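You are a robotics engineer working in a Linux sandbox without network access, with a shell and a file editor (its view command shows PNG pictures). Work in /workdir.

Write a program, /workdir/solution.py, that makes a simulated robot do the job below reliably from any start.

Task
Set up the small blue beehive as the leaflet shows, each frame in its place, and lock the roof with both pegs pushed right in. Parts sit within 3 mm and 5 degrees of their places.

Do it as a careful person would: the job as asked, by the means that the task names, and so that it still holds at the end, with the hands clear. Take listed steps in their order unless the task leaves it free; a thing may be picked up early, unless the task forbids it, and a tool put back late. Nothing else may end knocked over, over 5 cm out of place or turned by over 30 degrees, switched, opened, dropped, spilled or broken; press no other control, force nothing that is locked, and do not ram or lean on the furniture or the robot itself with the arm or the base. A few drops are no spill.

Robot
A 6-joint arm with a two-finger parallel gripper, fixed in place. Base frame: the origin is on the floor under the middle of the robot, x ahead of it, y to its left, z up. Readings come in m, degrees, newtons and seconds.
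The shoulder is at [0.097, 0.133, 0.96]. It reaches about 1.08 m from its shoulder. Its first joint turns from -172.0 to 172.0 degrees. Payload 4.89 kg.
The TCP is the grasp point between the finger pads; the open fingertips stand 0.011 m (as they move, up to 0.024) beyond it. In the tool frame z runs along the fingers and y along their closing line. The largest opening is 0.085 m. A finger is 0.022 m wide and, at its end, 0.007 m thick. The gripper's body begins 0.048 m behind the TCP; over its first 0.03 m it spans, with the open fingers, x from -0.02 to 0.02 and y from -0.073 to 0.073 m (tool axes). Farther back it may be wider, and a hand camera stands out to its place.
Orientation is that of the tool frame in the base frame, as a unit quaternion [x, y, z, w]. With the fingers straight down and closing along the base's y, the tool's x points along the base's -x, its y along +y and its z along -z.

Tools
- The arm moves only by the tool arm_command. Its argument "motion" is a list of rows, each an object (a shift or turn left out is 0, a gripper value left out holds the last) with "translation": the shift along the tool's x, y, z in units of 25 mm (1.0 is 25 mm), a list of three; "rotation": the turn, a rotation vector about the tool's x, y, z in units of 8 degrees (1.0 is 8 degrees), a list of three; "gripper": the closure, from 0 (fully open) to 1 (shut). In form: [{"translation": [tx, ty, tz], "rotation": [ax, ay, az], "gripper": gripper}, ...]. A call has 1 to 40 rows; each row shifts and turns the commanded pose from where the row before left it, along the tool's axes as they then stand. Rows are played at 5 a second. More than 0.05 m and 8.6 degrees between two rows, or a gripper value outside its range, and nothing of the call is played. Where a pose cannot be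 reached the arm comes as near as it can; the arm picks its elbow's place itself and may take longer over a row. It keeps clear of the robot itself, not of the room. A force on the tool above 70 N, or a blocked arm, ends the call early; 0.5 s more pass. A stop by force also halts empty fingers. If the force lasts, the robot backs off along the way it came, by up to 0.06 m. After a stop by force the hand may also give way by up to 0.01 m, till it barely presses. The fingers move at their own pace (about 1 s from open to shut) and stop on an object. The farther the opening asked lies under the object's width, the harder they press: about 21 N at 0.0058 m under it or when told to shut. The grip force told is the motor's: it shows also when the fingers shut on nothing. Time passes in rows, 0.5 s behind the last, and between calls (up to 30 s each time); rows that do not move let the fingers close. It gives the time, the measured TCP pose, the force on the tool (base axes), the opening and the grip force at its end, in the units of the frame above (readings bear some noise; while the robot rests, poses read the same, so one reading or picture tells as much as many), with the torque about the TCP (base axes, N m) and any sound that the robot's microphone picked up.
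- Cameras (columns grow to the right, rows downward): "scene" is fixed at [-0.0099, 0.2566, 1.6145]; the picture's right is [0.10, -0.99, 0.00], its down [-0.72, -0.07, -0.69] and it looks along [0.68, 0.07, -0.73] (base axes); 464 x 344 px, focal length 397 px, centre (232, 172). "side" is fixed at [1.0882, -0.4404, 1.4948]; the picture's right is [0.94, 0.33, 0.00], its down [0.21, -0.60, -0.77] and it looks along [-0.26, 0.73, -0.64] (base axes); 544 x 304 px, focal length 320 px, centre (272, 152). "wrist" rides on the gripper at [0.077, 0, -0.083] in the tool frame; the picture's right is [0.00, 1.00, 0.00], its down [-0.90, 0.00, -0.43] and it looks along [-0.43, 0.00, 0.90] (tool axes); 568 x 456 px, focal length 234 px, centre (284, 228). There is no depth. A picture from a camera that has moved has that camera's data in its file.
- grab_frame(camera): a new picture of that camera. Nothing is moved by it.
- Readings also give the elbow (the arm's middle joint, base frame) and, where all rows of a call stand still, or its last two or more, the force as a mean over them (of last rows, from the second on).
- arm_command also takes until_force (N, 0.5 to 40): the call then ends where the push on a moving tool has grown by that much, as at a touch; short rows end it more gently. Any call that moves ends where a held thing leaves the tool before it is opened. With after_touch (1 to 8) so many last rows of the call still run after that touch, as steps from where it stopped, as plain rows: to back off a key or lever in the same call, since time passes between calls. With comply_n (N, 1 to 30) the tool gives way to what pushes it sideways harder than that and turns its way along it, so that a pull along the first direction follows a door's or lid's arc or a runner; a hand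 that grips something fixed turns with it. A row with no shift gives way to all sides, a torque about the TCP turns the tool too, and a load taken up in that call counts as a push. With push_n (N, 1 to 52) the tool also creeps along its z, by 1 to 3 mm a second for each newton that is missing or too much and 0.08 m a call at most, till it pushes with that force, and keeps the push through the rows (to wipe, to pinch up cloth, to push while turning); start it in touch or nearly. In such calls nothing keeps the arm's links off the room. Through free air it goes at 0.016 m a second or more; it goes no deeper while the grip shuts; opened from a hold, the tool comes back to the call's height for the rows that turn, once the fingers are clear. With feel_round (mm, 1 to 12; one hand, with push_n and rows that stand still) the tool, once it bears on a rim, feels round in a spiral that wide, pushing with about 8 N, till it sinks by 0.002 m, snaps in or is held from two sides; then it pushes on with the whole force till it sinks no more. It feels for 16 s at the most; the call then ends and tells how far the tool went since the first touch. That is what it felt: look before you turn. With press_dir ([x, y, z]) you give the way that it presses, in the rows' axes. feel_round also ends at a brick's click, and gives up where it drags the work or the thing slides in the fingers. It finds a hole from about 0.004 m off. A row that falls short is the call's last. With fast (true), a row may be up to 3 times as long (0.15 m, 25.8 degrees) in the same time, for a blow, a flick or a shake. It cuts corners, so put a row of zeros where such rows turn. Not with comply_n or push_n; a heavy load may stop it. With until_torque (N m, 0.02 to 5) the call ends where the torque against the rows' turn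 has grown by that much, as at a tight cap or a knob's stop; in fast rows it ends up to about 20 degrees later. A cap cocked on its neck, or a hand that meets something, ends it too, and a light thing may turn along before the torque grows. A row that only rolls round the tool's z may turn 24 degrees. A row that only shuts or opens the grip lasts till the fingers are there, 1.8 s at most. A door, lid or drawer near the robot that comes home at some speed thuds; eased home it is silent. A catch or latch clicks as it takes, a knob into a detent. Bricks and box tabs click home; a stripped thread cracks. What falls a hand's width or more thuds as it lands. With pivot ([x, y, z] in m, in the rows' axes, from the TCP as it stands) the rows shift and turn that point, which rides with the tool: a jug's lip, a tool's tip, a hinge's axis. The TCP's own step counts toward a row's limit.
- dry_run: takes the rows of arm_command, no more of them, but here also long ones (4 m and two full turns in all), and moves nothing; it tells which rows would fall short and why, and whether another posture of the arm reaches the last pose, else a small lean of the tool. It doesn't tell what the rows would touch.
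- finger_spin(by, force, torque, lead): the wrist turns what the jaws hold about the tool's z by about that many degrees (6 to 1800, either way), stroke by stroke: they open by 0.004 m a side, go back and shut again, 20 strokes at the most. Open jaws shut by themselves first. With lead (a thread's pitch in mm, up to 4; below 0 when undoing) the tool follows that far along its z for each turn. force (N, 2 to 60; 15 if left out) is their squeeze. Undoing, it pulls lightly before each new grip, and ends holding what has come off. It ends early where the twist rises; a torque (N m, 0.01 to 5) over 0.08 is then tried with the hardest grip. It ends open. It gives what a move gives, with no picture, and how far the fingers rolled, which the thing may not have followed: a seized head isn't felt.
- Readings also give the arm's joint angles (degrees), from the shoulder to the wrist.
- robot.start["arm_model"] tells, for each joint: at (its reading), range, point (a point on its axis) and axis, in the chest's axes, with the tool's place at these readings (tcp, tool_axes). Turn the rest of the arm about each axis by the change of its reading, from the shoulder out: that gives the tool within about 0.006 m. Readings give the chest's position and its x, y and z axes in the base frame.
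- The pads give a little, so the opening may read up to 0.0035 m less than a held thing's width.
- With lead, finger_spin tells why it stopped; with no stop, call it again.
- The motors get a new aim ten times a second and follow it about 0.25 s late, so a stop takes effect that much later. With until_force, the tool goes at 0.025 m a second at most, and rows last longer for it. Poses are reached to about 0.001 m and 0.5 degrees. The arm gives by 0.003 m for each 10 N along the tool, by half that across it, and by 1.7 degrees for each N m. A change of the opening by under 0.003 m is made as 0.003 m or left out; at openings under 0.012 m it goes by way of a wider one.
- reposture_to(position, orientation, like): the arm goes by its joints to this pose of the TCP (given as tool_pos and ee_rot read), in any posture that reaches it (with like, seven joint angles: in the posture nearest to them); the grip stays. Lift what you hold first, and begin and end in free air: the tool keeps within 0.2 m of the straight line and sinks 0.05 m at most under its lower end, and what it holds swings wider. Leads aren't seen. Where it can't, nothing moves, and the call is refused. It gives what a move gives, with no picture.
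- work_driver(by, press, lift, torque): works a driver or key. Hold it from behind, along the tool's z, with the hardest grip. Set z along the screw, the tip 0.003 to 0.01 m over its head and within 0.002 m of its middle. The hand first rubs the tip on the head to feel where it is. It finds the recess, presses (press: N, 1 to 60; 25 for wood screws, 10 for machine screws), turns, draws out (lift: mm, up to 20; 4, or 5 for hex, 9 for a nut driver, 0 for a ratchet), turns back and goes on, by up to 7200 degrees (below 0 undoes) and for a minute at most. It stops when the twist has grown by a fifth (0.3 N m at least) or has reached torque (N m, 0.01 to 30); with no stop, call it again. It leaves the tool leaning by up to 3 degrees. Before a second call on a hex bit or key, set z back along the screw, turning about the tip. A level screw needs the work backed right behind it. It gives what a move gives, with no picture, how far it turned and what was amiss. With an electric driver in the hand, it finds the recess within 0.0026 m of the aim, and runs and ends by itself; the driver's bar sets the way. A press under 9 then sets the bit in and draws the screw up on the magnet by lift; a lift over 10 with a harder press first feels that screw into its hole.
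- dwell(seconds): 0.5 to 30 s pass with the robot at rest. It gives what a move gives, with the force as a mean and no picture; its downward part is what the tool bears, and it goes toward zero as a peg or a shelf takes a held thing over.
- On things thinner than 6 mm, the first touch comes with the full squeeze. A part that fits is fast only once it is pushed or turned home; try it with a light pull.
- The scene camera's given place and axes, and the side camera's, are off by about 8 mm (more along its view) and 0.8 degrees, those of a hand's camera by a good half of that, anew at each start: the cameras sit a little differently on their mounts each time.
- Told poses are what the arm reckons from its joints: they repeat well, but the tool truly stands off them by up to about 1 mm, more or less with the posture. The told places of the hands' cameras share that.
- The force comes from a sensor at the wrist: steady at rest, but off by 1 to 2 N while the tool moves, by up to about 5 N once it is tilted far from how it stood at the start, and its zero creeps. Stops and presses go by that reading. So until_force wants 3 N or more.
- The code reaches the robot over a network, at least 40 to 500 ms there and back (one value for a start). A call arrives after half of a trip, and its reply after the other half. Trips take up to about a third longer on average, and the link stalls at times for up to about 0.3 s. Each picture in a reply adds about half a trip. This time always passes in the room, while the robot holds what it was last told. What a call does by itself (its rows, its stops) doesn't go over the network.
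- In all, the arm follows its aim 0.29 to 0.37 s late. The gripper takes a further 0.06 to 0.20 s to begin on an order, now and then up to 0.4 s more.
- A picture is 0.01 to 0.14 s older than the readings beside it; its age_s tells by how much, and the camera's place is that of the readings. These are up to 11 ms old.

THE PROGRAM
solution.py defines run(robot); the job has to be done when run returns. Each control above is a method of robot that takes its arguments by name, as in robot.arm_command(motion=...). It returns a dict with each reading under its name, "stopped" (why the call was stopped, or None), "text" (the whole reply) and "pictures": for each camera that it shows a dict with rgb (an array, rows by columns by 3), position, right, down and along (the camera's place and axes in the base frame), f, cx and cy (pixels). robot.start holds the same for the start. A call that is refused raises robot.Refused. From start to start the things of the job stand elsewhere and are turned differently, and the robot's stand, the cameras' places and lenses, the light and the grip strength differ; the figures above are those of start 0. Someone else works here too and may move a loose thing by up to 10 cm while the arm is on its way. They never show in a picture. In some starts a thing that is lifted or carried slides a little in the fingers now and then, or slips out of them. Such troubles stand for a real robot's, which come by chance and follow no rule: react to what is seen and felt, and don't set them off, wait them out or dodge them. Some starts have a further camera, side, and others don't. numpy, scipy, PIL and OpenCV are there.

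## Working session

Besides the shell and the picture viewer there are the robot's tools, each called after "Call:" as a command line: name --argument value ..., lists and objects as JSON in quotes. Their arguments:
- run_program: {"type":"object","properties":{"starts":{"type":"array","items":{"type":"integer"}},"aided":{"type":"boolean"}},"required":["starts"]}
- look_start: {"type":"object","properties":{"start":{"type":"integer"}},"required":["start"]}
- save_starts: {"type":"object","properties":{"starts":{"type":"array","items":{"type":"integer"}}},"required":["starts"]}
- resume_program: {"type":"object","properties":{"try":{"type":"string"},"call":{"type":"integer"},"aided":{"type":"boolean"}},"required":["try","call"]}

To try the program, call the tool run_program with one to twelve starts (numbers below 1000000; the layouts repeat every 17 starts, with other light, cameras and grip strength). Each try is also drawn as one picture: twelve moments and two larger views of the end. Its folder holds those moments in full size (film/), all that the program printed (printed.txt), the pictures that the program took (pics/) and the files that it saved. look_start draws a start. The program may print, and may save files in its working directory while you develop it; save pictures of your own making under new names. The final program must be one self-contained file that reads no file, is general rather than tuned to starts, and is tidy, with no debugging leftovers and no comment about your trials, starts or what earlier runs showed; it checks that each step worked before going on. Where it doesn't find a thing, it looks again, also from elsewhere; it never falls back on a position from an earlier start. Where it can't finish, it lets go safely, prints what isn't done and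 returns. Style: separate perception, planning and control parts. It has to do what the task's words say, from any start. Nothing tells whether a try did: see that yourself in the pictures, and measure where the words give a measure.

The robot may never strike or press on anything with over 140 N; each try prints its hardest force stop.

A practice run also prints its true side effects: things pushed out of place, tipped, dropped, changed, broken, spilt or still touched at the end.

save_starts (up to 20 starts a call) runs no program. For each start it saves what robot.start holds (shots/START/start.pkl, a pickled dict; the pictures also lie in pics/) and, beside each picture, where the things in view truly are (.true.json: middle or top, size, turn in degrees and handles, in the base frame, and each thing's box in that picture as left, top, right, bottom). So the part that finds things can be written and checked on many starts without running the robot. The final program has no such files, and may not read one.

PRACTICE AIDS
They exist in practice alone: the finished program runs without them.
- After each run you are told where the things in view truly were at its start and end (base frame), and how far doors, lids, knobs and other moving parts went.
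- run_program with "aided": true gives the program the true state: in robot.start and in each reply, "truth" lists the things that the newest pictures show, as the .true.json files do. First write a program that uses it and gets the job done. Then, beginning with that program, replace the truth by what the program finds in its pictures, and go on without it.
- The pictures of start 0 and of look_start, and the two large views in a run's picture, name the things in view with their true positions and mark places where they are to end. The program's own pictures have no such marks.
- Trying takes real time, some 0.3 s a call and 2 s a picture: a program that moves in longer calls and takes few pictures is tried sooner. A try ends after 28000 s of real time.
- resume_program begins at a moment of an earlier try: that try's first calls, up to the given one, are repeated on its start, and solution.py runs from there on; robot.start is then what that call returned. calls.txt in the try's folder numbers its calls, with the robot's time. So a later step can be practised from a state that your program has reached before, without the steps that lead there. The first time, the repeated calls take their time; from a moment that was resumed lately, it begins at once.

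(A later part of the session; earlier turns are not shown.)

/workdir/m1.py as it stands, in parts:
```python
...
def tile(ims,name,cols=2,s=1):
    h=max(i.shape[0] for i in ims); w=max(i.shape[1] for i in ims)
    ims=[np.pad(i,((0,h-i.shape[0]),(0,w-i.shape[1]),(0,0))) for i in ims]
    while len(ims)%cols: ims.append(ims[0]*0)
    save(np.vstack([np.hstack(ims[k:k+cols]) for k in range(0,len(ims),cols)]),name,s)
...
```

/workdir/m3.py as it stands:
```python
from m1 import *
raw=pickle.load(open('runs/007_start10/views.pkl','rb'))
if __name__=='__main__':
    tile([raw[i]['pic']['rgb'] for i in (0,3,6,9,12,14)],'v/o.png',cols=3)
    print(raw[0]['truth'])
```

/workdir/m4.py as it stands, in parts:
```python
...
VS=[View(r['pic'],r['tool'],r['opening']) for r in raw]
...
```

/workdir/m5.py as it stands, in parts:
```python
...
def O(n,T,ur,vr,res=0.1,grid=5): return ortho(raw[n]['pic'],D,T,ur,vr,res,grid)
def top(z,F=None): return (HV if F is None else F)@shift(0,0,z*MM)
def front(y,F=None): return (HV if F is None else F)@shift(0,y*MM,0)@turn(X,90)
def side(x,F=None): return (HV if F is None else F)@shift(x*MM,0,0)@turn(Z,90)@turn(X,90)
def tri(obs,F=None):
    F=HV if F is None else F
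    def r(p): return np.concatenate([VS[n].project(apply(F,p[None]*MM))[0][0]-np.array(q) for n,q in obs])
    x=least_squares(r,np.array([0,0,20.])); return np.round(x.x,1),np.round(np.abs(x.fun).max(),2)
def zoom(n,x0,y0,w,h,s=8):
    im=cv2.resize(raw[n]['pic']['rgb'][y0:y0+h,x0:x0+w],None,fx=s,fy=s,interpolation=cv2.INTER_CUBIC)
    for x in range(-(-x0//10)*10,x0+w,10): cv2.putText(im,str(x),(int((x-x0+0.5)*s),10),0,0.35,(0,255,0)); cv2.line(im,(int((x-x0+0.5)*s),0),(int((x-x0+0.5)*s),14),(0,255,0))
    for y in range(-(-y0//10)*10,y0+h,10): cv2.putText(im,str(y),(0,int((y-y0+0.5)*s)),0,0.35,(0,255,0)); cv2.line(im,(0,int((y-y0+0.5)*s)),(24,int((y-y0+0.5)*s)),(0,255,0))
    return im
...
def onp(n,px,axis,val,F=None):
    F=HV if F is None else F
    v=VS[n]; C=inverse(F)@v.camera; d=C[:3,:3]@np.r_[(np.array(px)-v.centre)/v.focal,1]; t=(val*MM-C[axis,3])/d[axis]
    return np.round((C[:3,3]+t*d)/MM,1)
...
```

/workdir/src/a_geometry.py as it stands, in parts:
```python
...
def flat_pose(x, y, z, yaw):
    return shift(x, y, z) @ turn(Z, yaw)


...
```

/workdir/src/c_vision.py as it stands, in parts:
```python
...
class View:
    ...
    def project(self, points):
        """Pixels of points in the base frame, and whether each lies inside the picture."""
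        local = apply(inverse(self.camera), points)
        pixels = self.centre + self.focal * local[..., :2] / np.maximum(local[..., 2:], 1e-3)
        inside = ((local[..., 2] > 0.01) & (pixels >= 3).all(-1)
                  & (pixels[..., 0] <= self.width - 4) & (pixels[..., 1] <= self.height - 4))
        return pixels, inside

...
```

View /workdir/v/o.png

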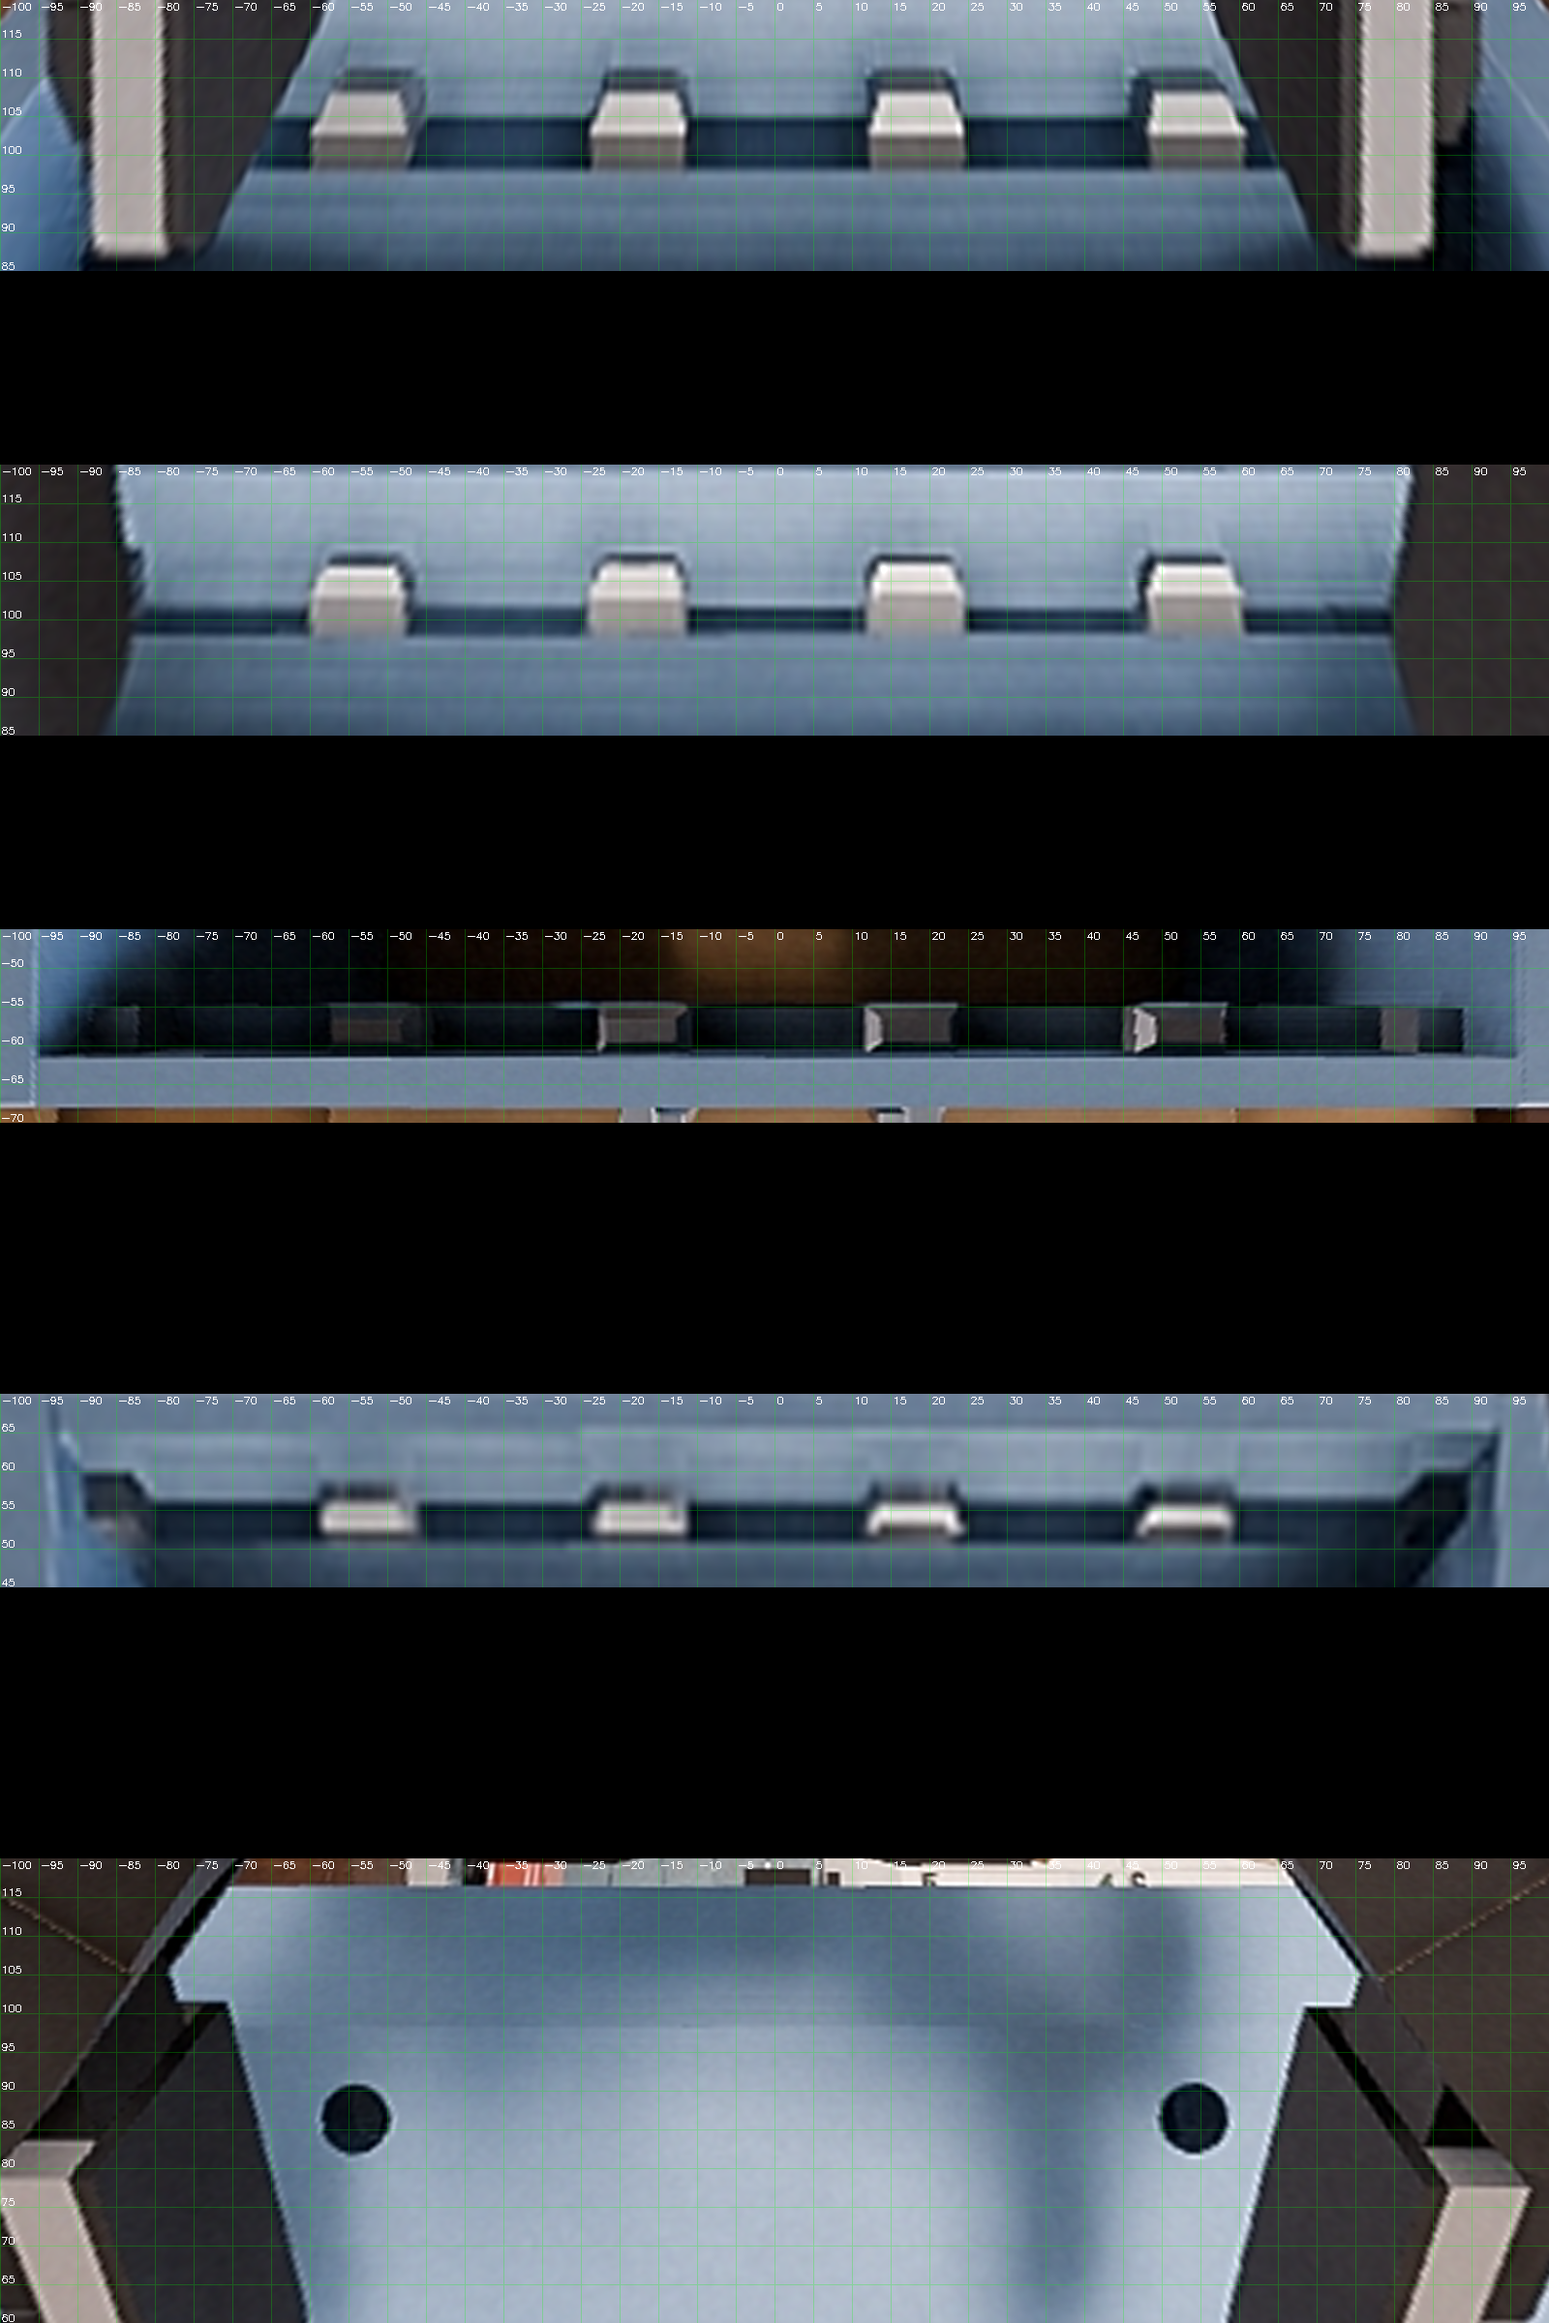

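```bash
cd /workdir && python -c "
from m3 import *
tile([raw[i]['pic']['rgb'] for i in (15,16,17,19,20,21)],'v/o.png',cols=3)
"
```

```text
(no output)
```

View /workdir/v/o.png

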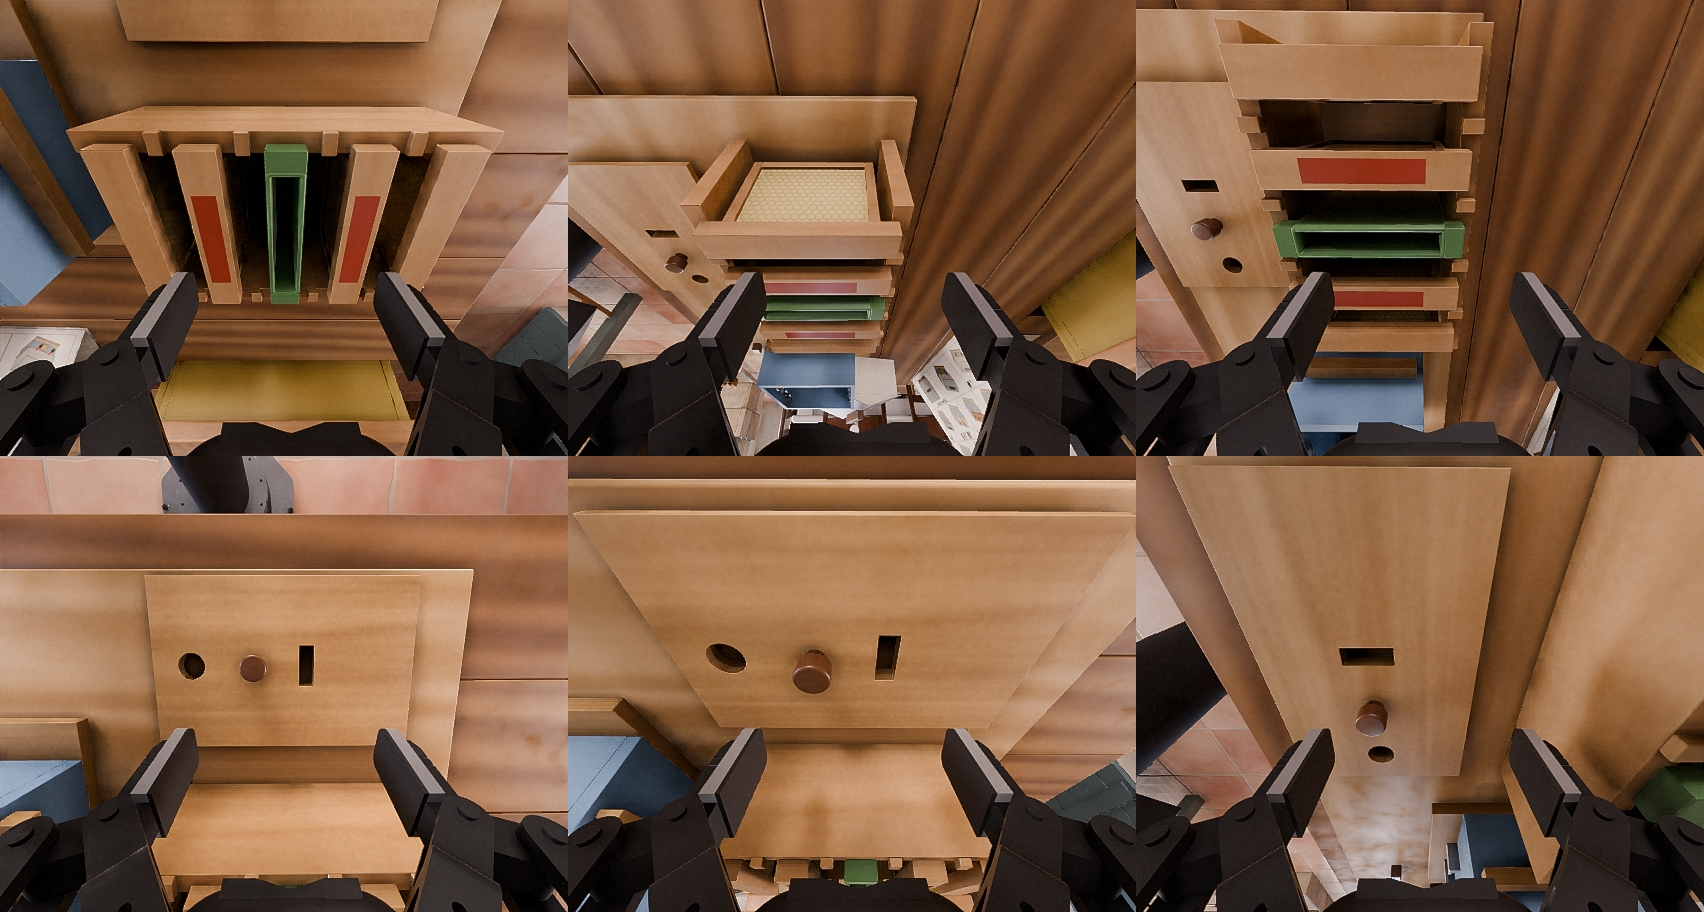

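```bash
cd /workdir && python - <<'EOF'
from m5 import *
FR=flat_pose(0.322,0.59,0.752,-45); CR=flat_pose(0.201,0.463,0.752,-45)
tile([O(14,top(97,FR),(-120,120),(-75,75),0.28,10),O(16,side(-103,FR),(-120,120),(0,120),0.28,10),O(15,front(-66,FR),(-120,120),(0,120),0.28,10),O(17,side(-11,FR),(-120,120),(40,120),0.28,10),O(19,top(9,CR),(-120,120),(-75,75),0.28,10),O(20,front(0,CR),(-60,60),(-10,50),0.14,5)],'v/o.png',cols=2)
EOF
```

```text
(no output)
```

View /workdir/v/o.png

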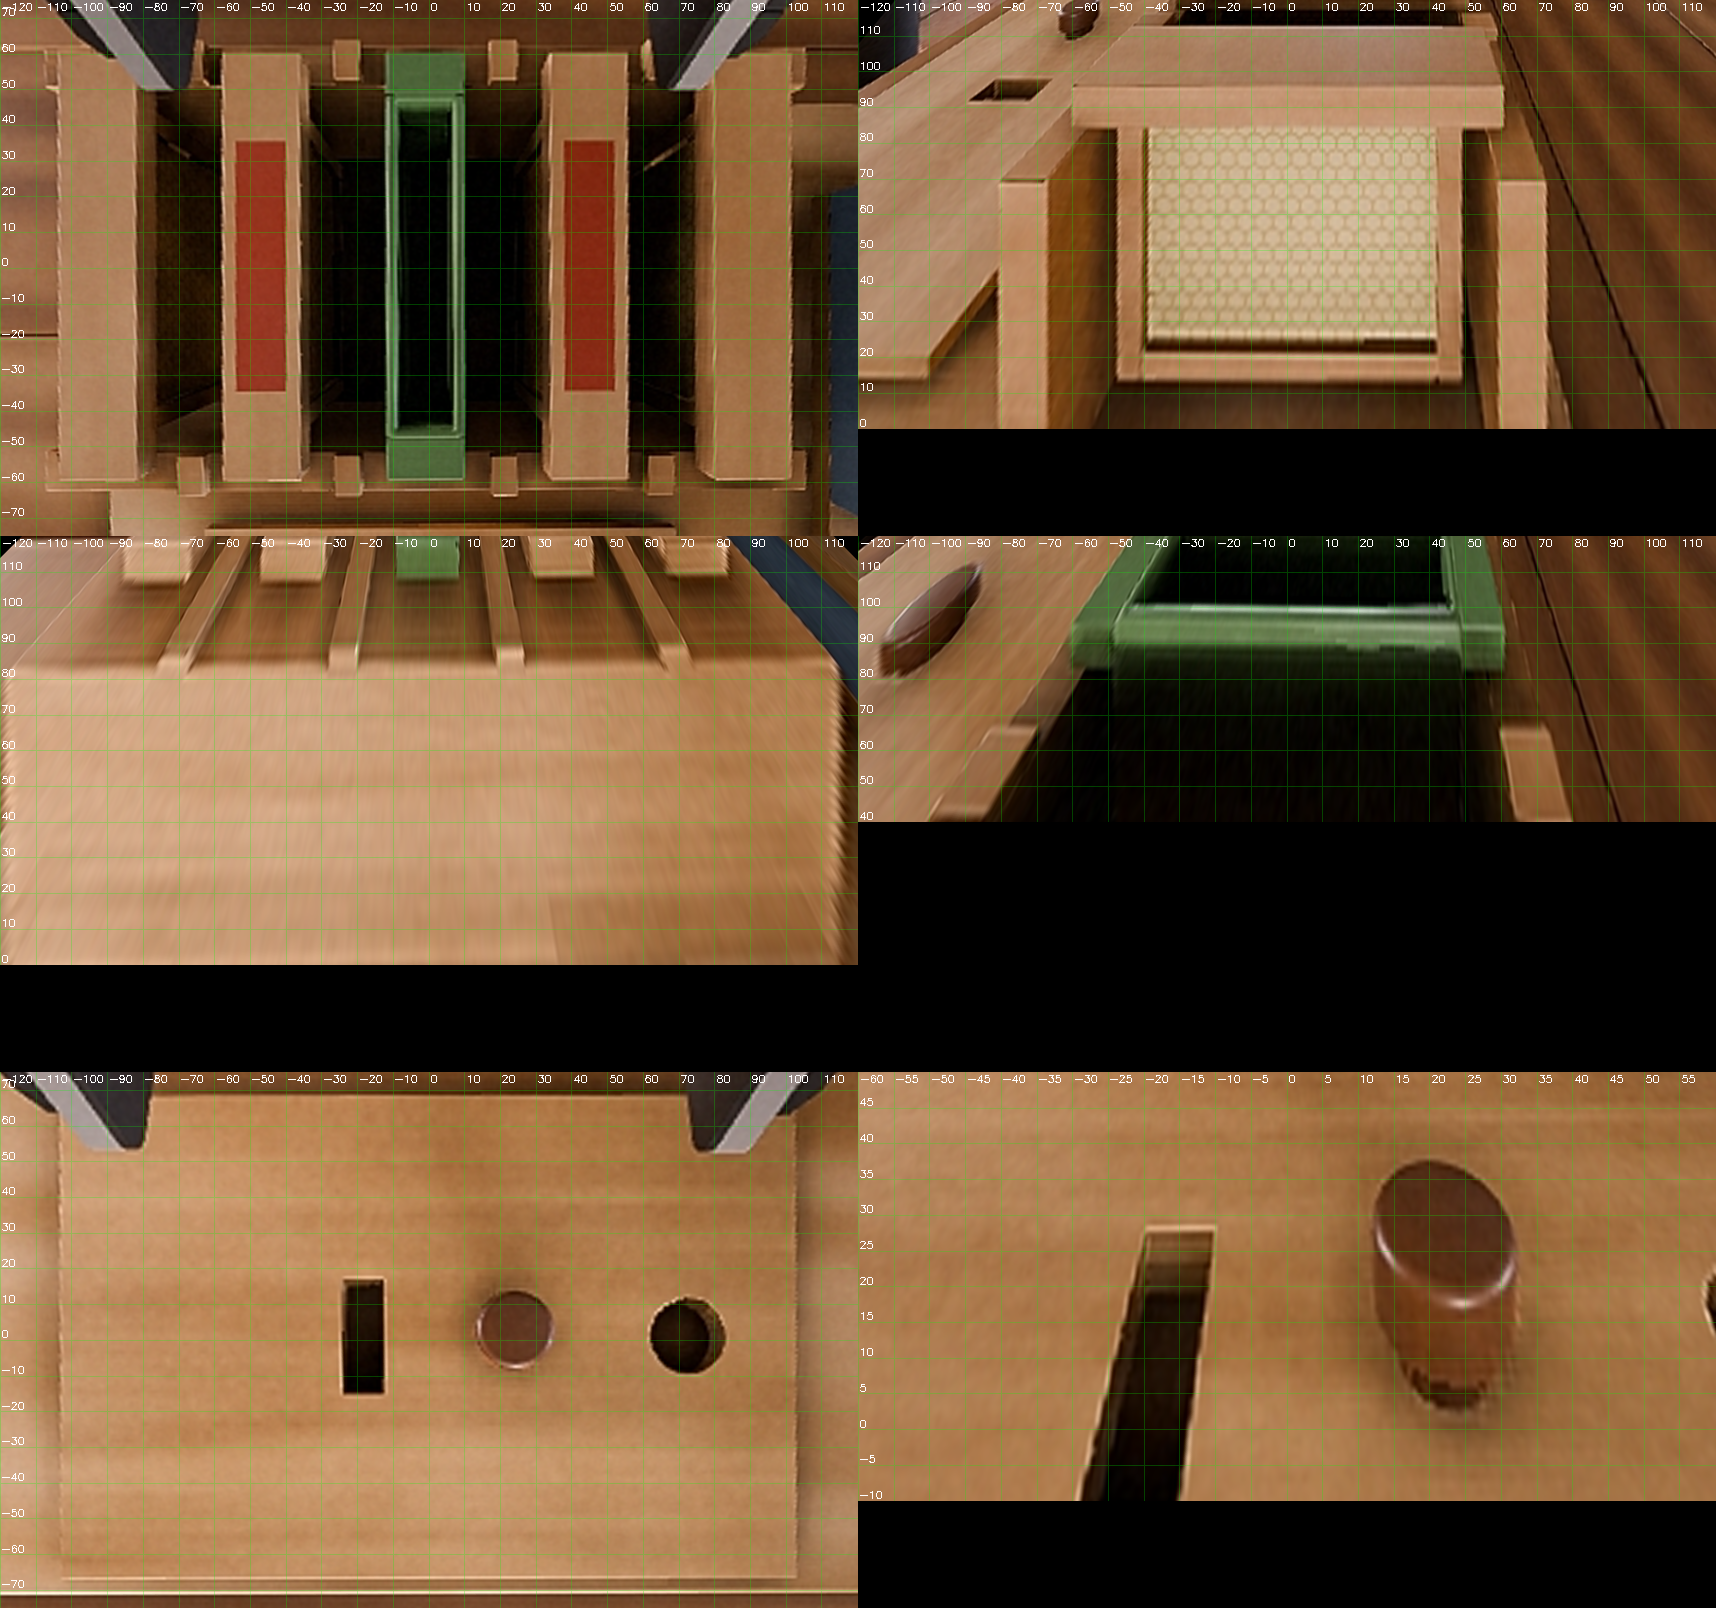

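```bash
cd /workdir && python - <<'EOF'
from m5 import *
def around(n,p,r=45,s=4):
    q=VS[n].project(np.array([p]))[0][0]; x0=int(np.clip(q[0]-r,0,568-2*r)); y0=int(np.clip(q[1]-r,0,456-2*r)); print(n,x0,y0,end=' | '); return zoom(n,x0,y0,2*r,2*r,s)
tile([around(n,(0.459,0.2,0.76),52) for n in (23,24,25,5)]+[around(n,(0.607,0.065,0.78),52) for n in (26,27,28,31)]+[around(n,(0.617,0.139,0.763),52) for n in (29,30,31,27)]+[around(n,(0.719,0.015,0.779),52) for n in (32,33,34,28)],'v/o.png',cols=4)
EOF
```

```text
23 233 204 | 24 234 197 | 25 234 196 | 5 39 106 | 26 231 164 | 27 232 173 | 28 233 170 | 31 123 172 | 29 232 182 | 30 233 168 | 31 224 194 | 27 331 95 | 32 234 169 | 33 232 171 | 34 233 161 | 28 121 0 | 
```

View /workdir/v/o.png

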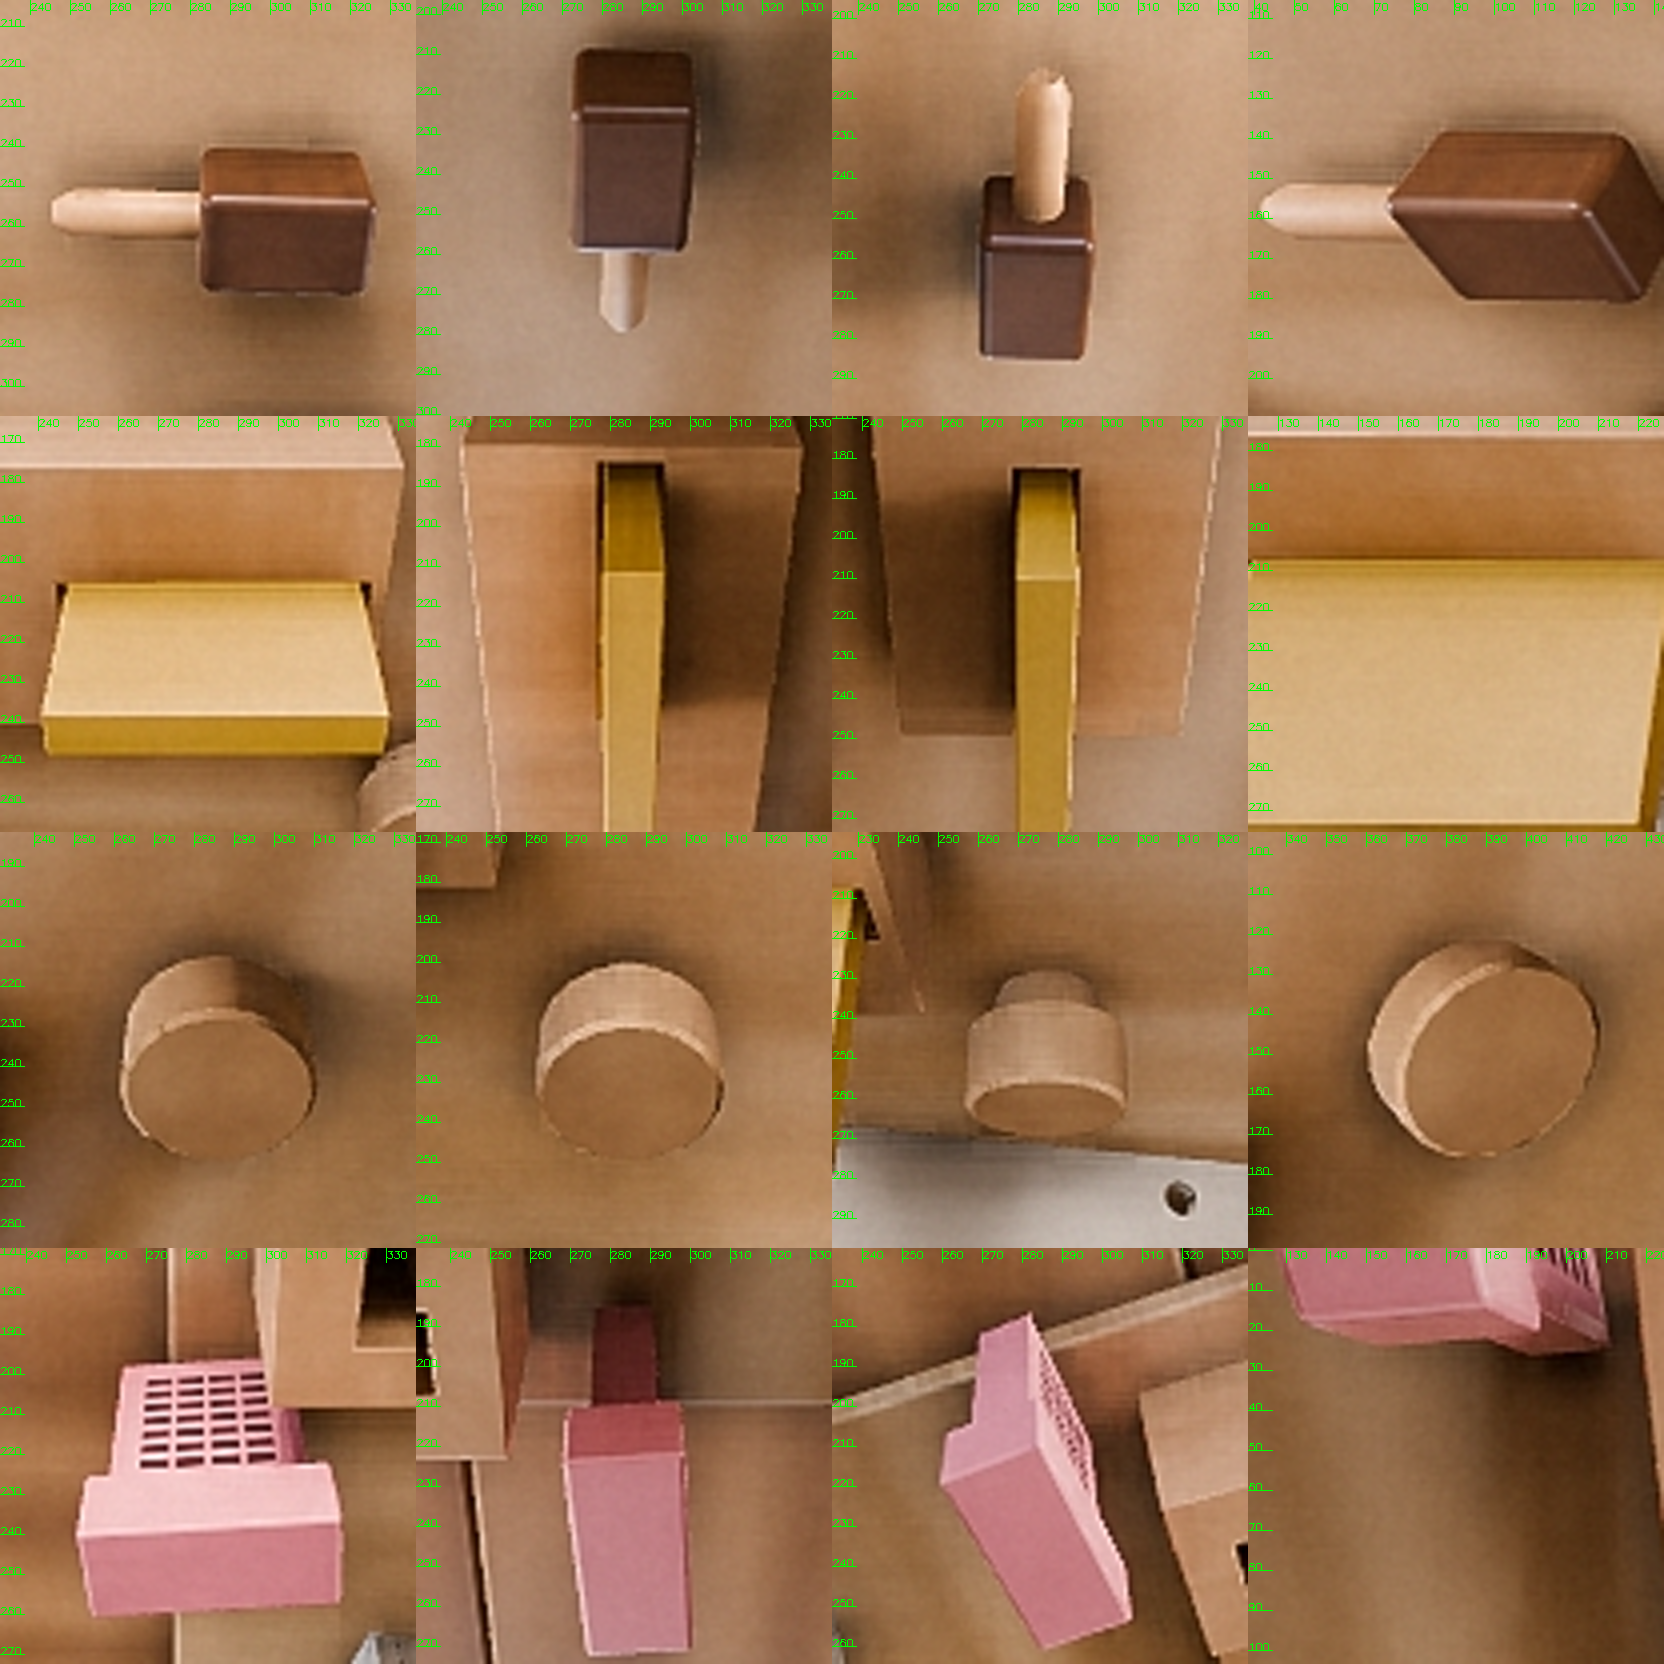

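```bash
cd /workdir && python -c "
from m3 import *
tile([raw[i]['pic']['rgb'] for i in (35,36,37,38,31,27)],'v/o.png',cols=3)
"
```

```text
(no output)
```

View /workdir/v/o.png

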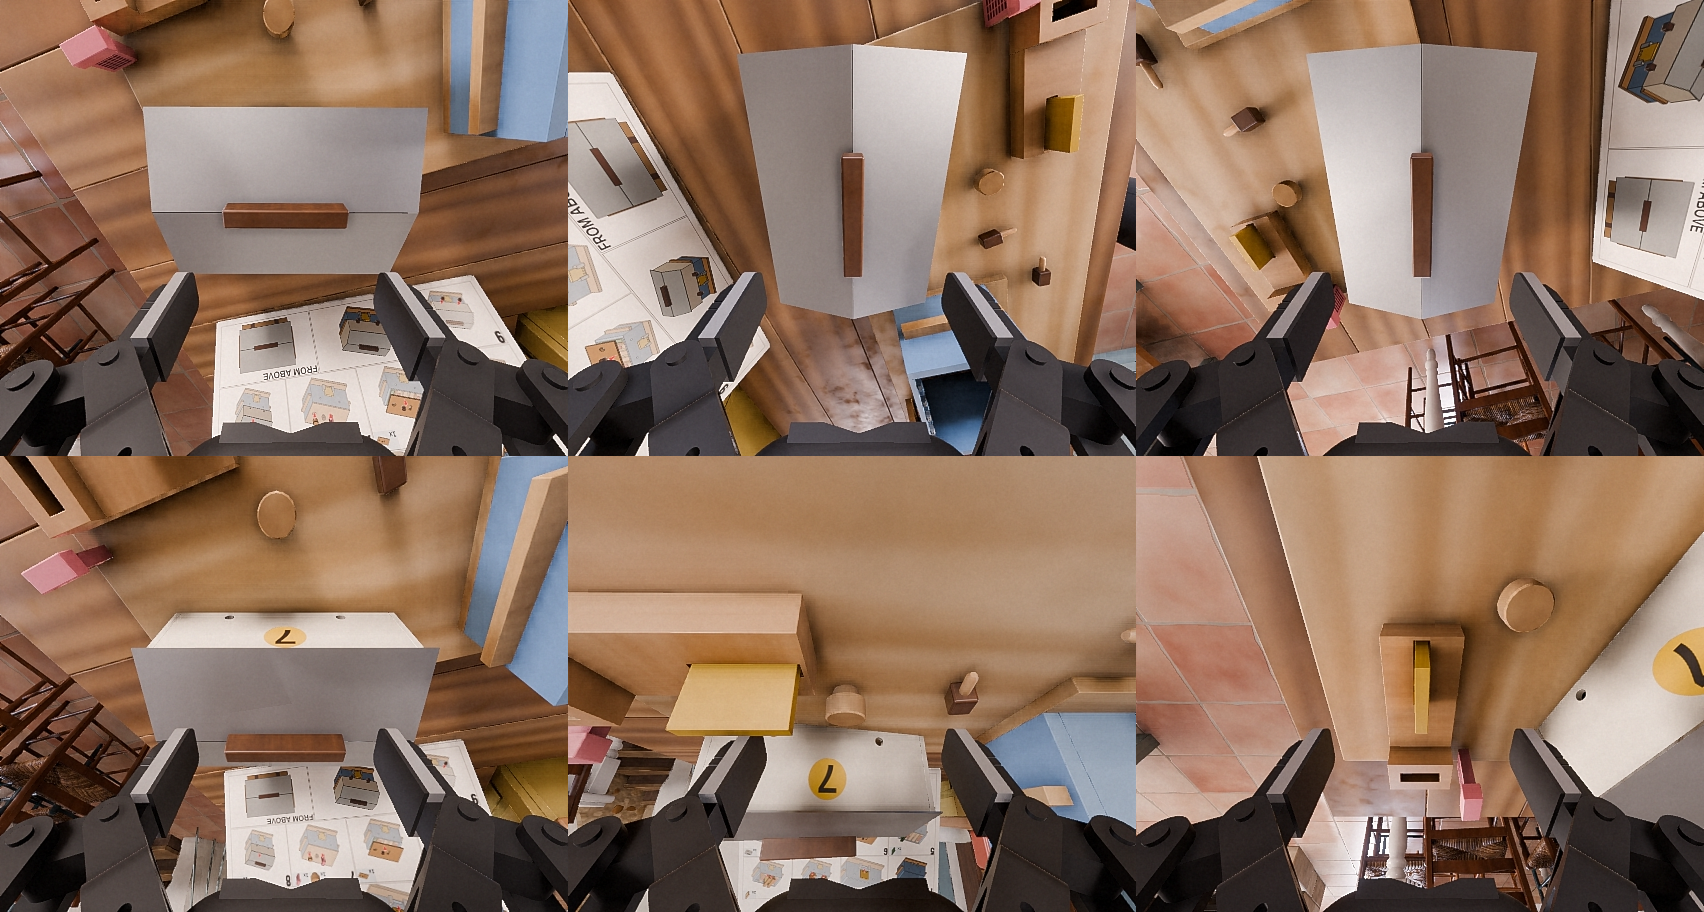

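```bash
cd /workdir && python - <<'EOF'
from m5 import *
RF=flat_pose(0.752,0.219,0.752,-62)
print('eave FL(+x)',tri([(35,(143,107)),(36,(967-568,53)),(38,(132,648-456))],RF),'eave -x',tri([(35,(428,108)),(37,(1307-1136,54)),(38,(439,648-456))],RF))
print('ridge +x',tri([(35,(152,211)),(36,(853-568,44)),(37,(1422-1136,318))],RF))
print('handle top',tri([(35,(222,213)),(36,(863-568,156)),(37,(1413-1136,277))],RF),tri([(35,(224,228)),(36,(843-568,156)),(37,(1431-1136,277))],RF))
print('handle foot',onp(35,(226,203),1,-7,RF))
print('wall foot',onp(38,(177,613-456),2,0,RF),onp(38,(395,613-456),2,0,RF))
GT=flat_pose(0.607,0.065,0.752,-45)
print('holder',tri([(27,(1380-1136,636-456)),(31,(802-568,633-456))],GT),onp(27,(1465-1136,636-456),2,22,GT))
print('tall',[onp(27,(x-1136,y-456),2,40,GT) for x,y in ((1386,764),(1453,764),(1450,788),(1400,773),(1439,773),(1438,781))])
tile([O(31,front(-76,RF),(-120,120),(-10,90),0.28,10),O(38,front(-76,RF),(-120,120),(-10,90),0.28,10),O(31,front(-25,GT),(-50,190),(-10,90),0.28,10),O(26,top(22,GT),(-50,190),(-50,50),0.28,10),O(27,top(40,GT),(-50,190),(-50,50),0.28,10),O(28,top(40,GT),(-50,190),(-50,50),0.28,10)],'v/o.png',cols=2)
EOF
```

```text
eave FL(+x) (array([114. , -79.8,  77.6]), np.float64(1.12)) eave -x (array([-113.7,  -81.4,   77.6]), np.float64(0.53))
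ridge +x (array([114. ,   0.6, 100.1]), np.float64(0.77))
handle top (array([ 49.3,  -6.3, 117.6]), np.float64(1.33)) (array([ 49.3,   7.6, 117. ]), np.float64(1.2))
handle foot [50.  -7.  99.4]
wall foot [108.8 -73.3   0. ] [-111.5  -74.9    0. ]
holder (array([-29.9, -24.7,  21.9]), np.float64(2.15)) [-29.   26.5  22. ]
tall [array([ 70.9, -26.2,  40. ]), array([70.7, 26.4, 40. ]), array([104.3,  26.9,  40. ]), array([ 82.7, -15.7,  40. ]), array([82.6, 16.1, 40. ]), array([93.8, 15.9, 40. ])]
```

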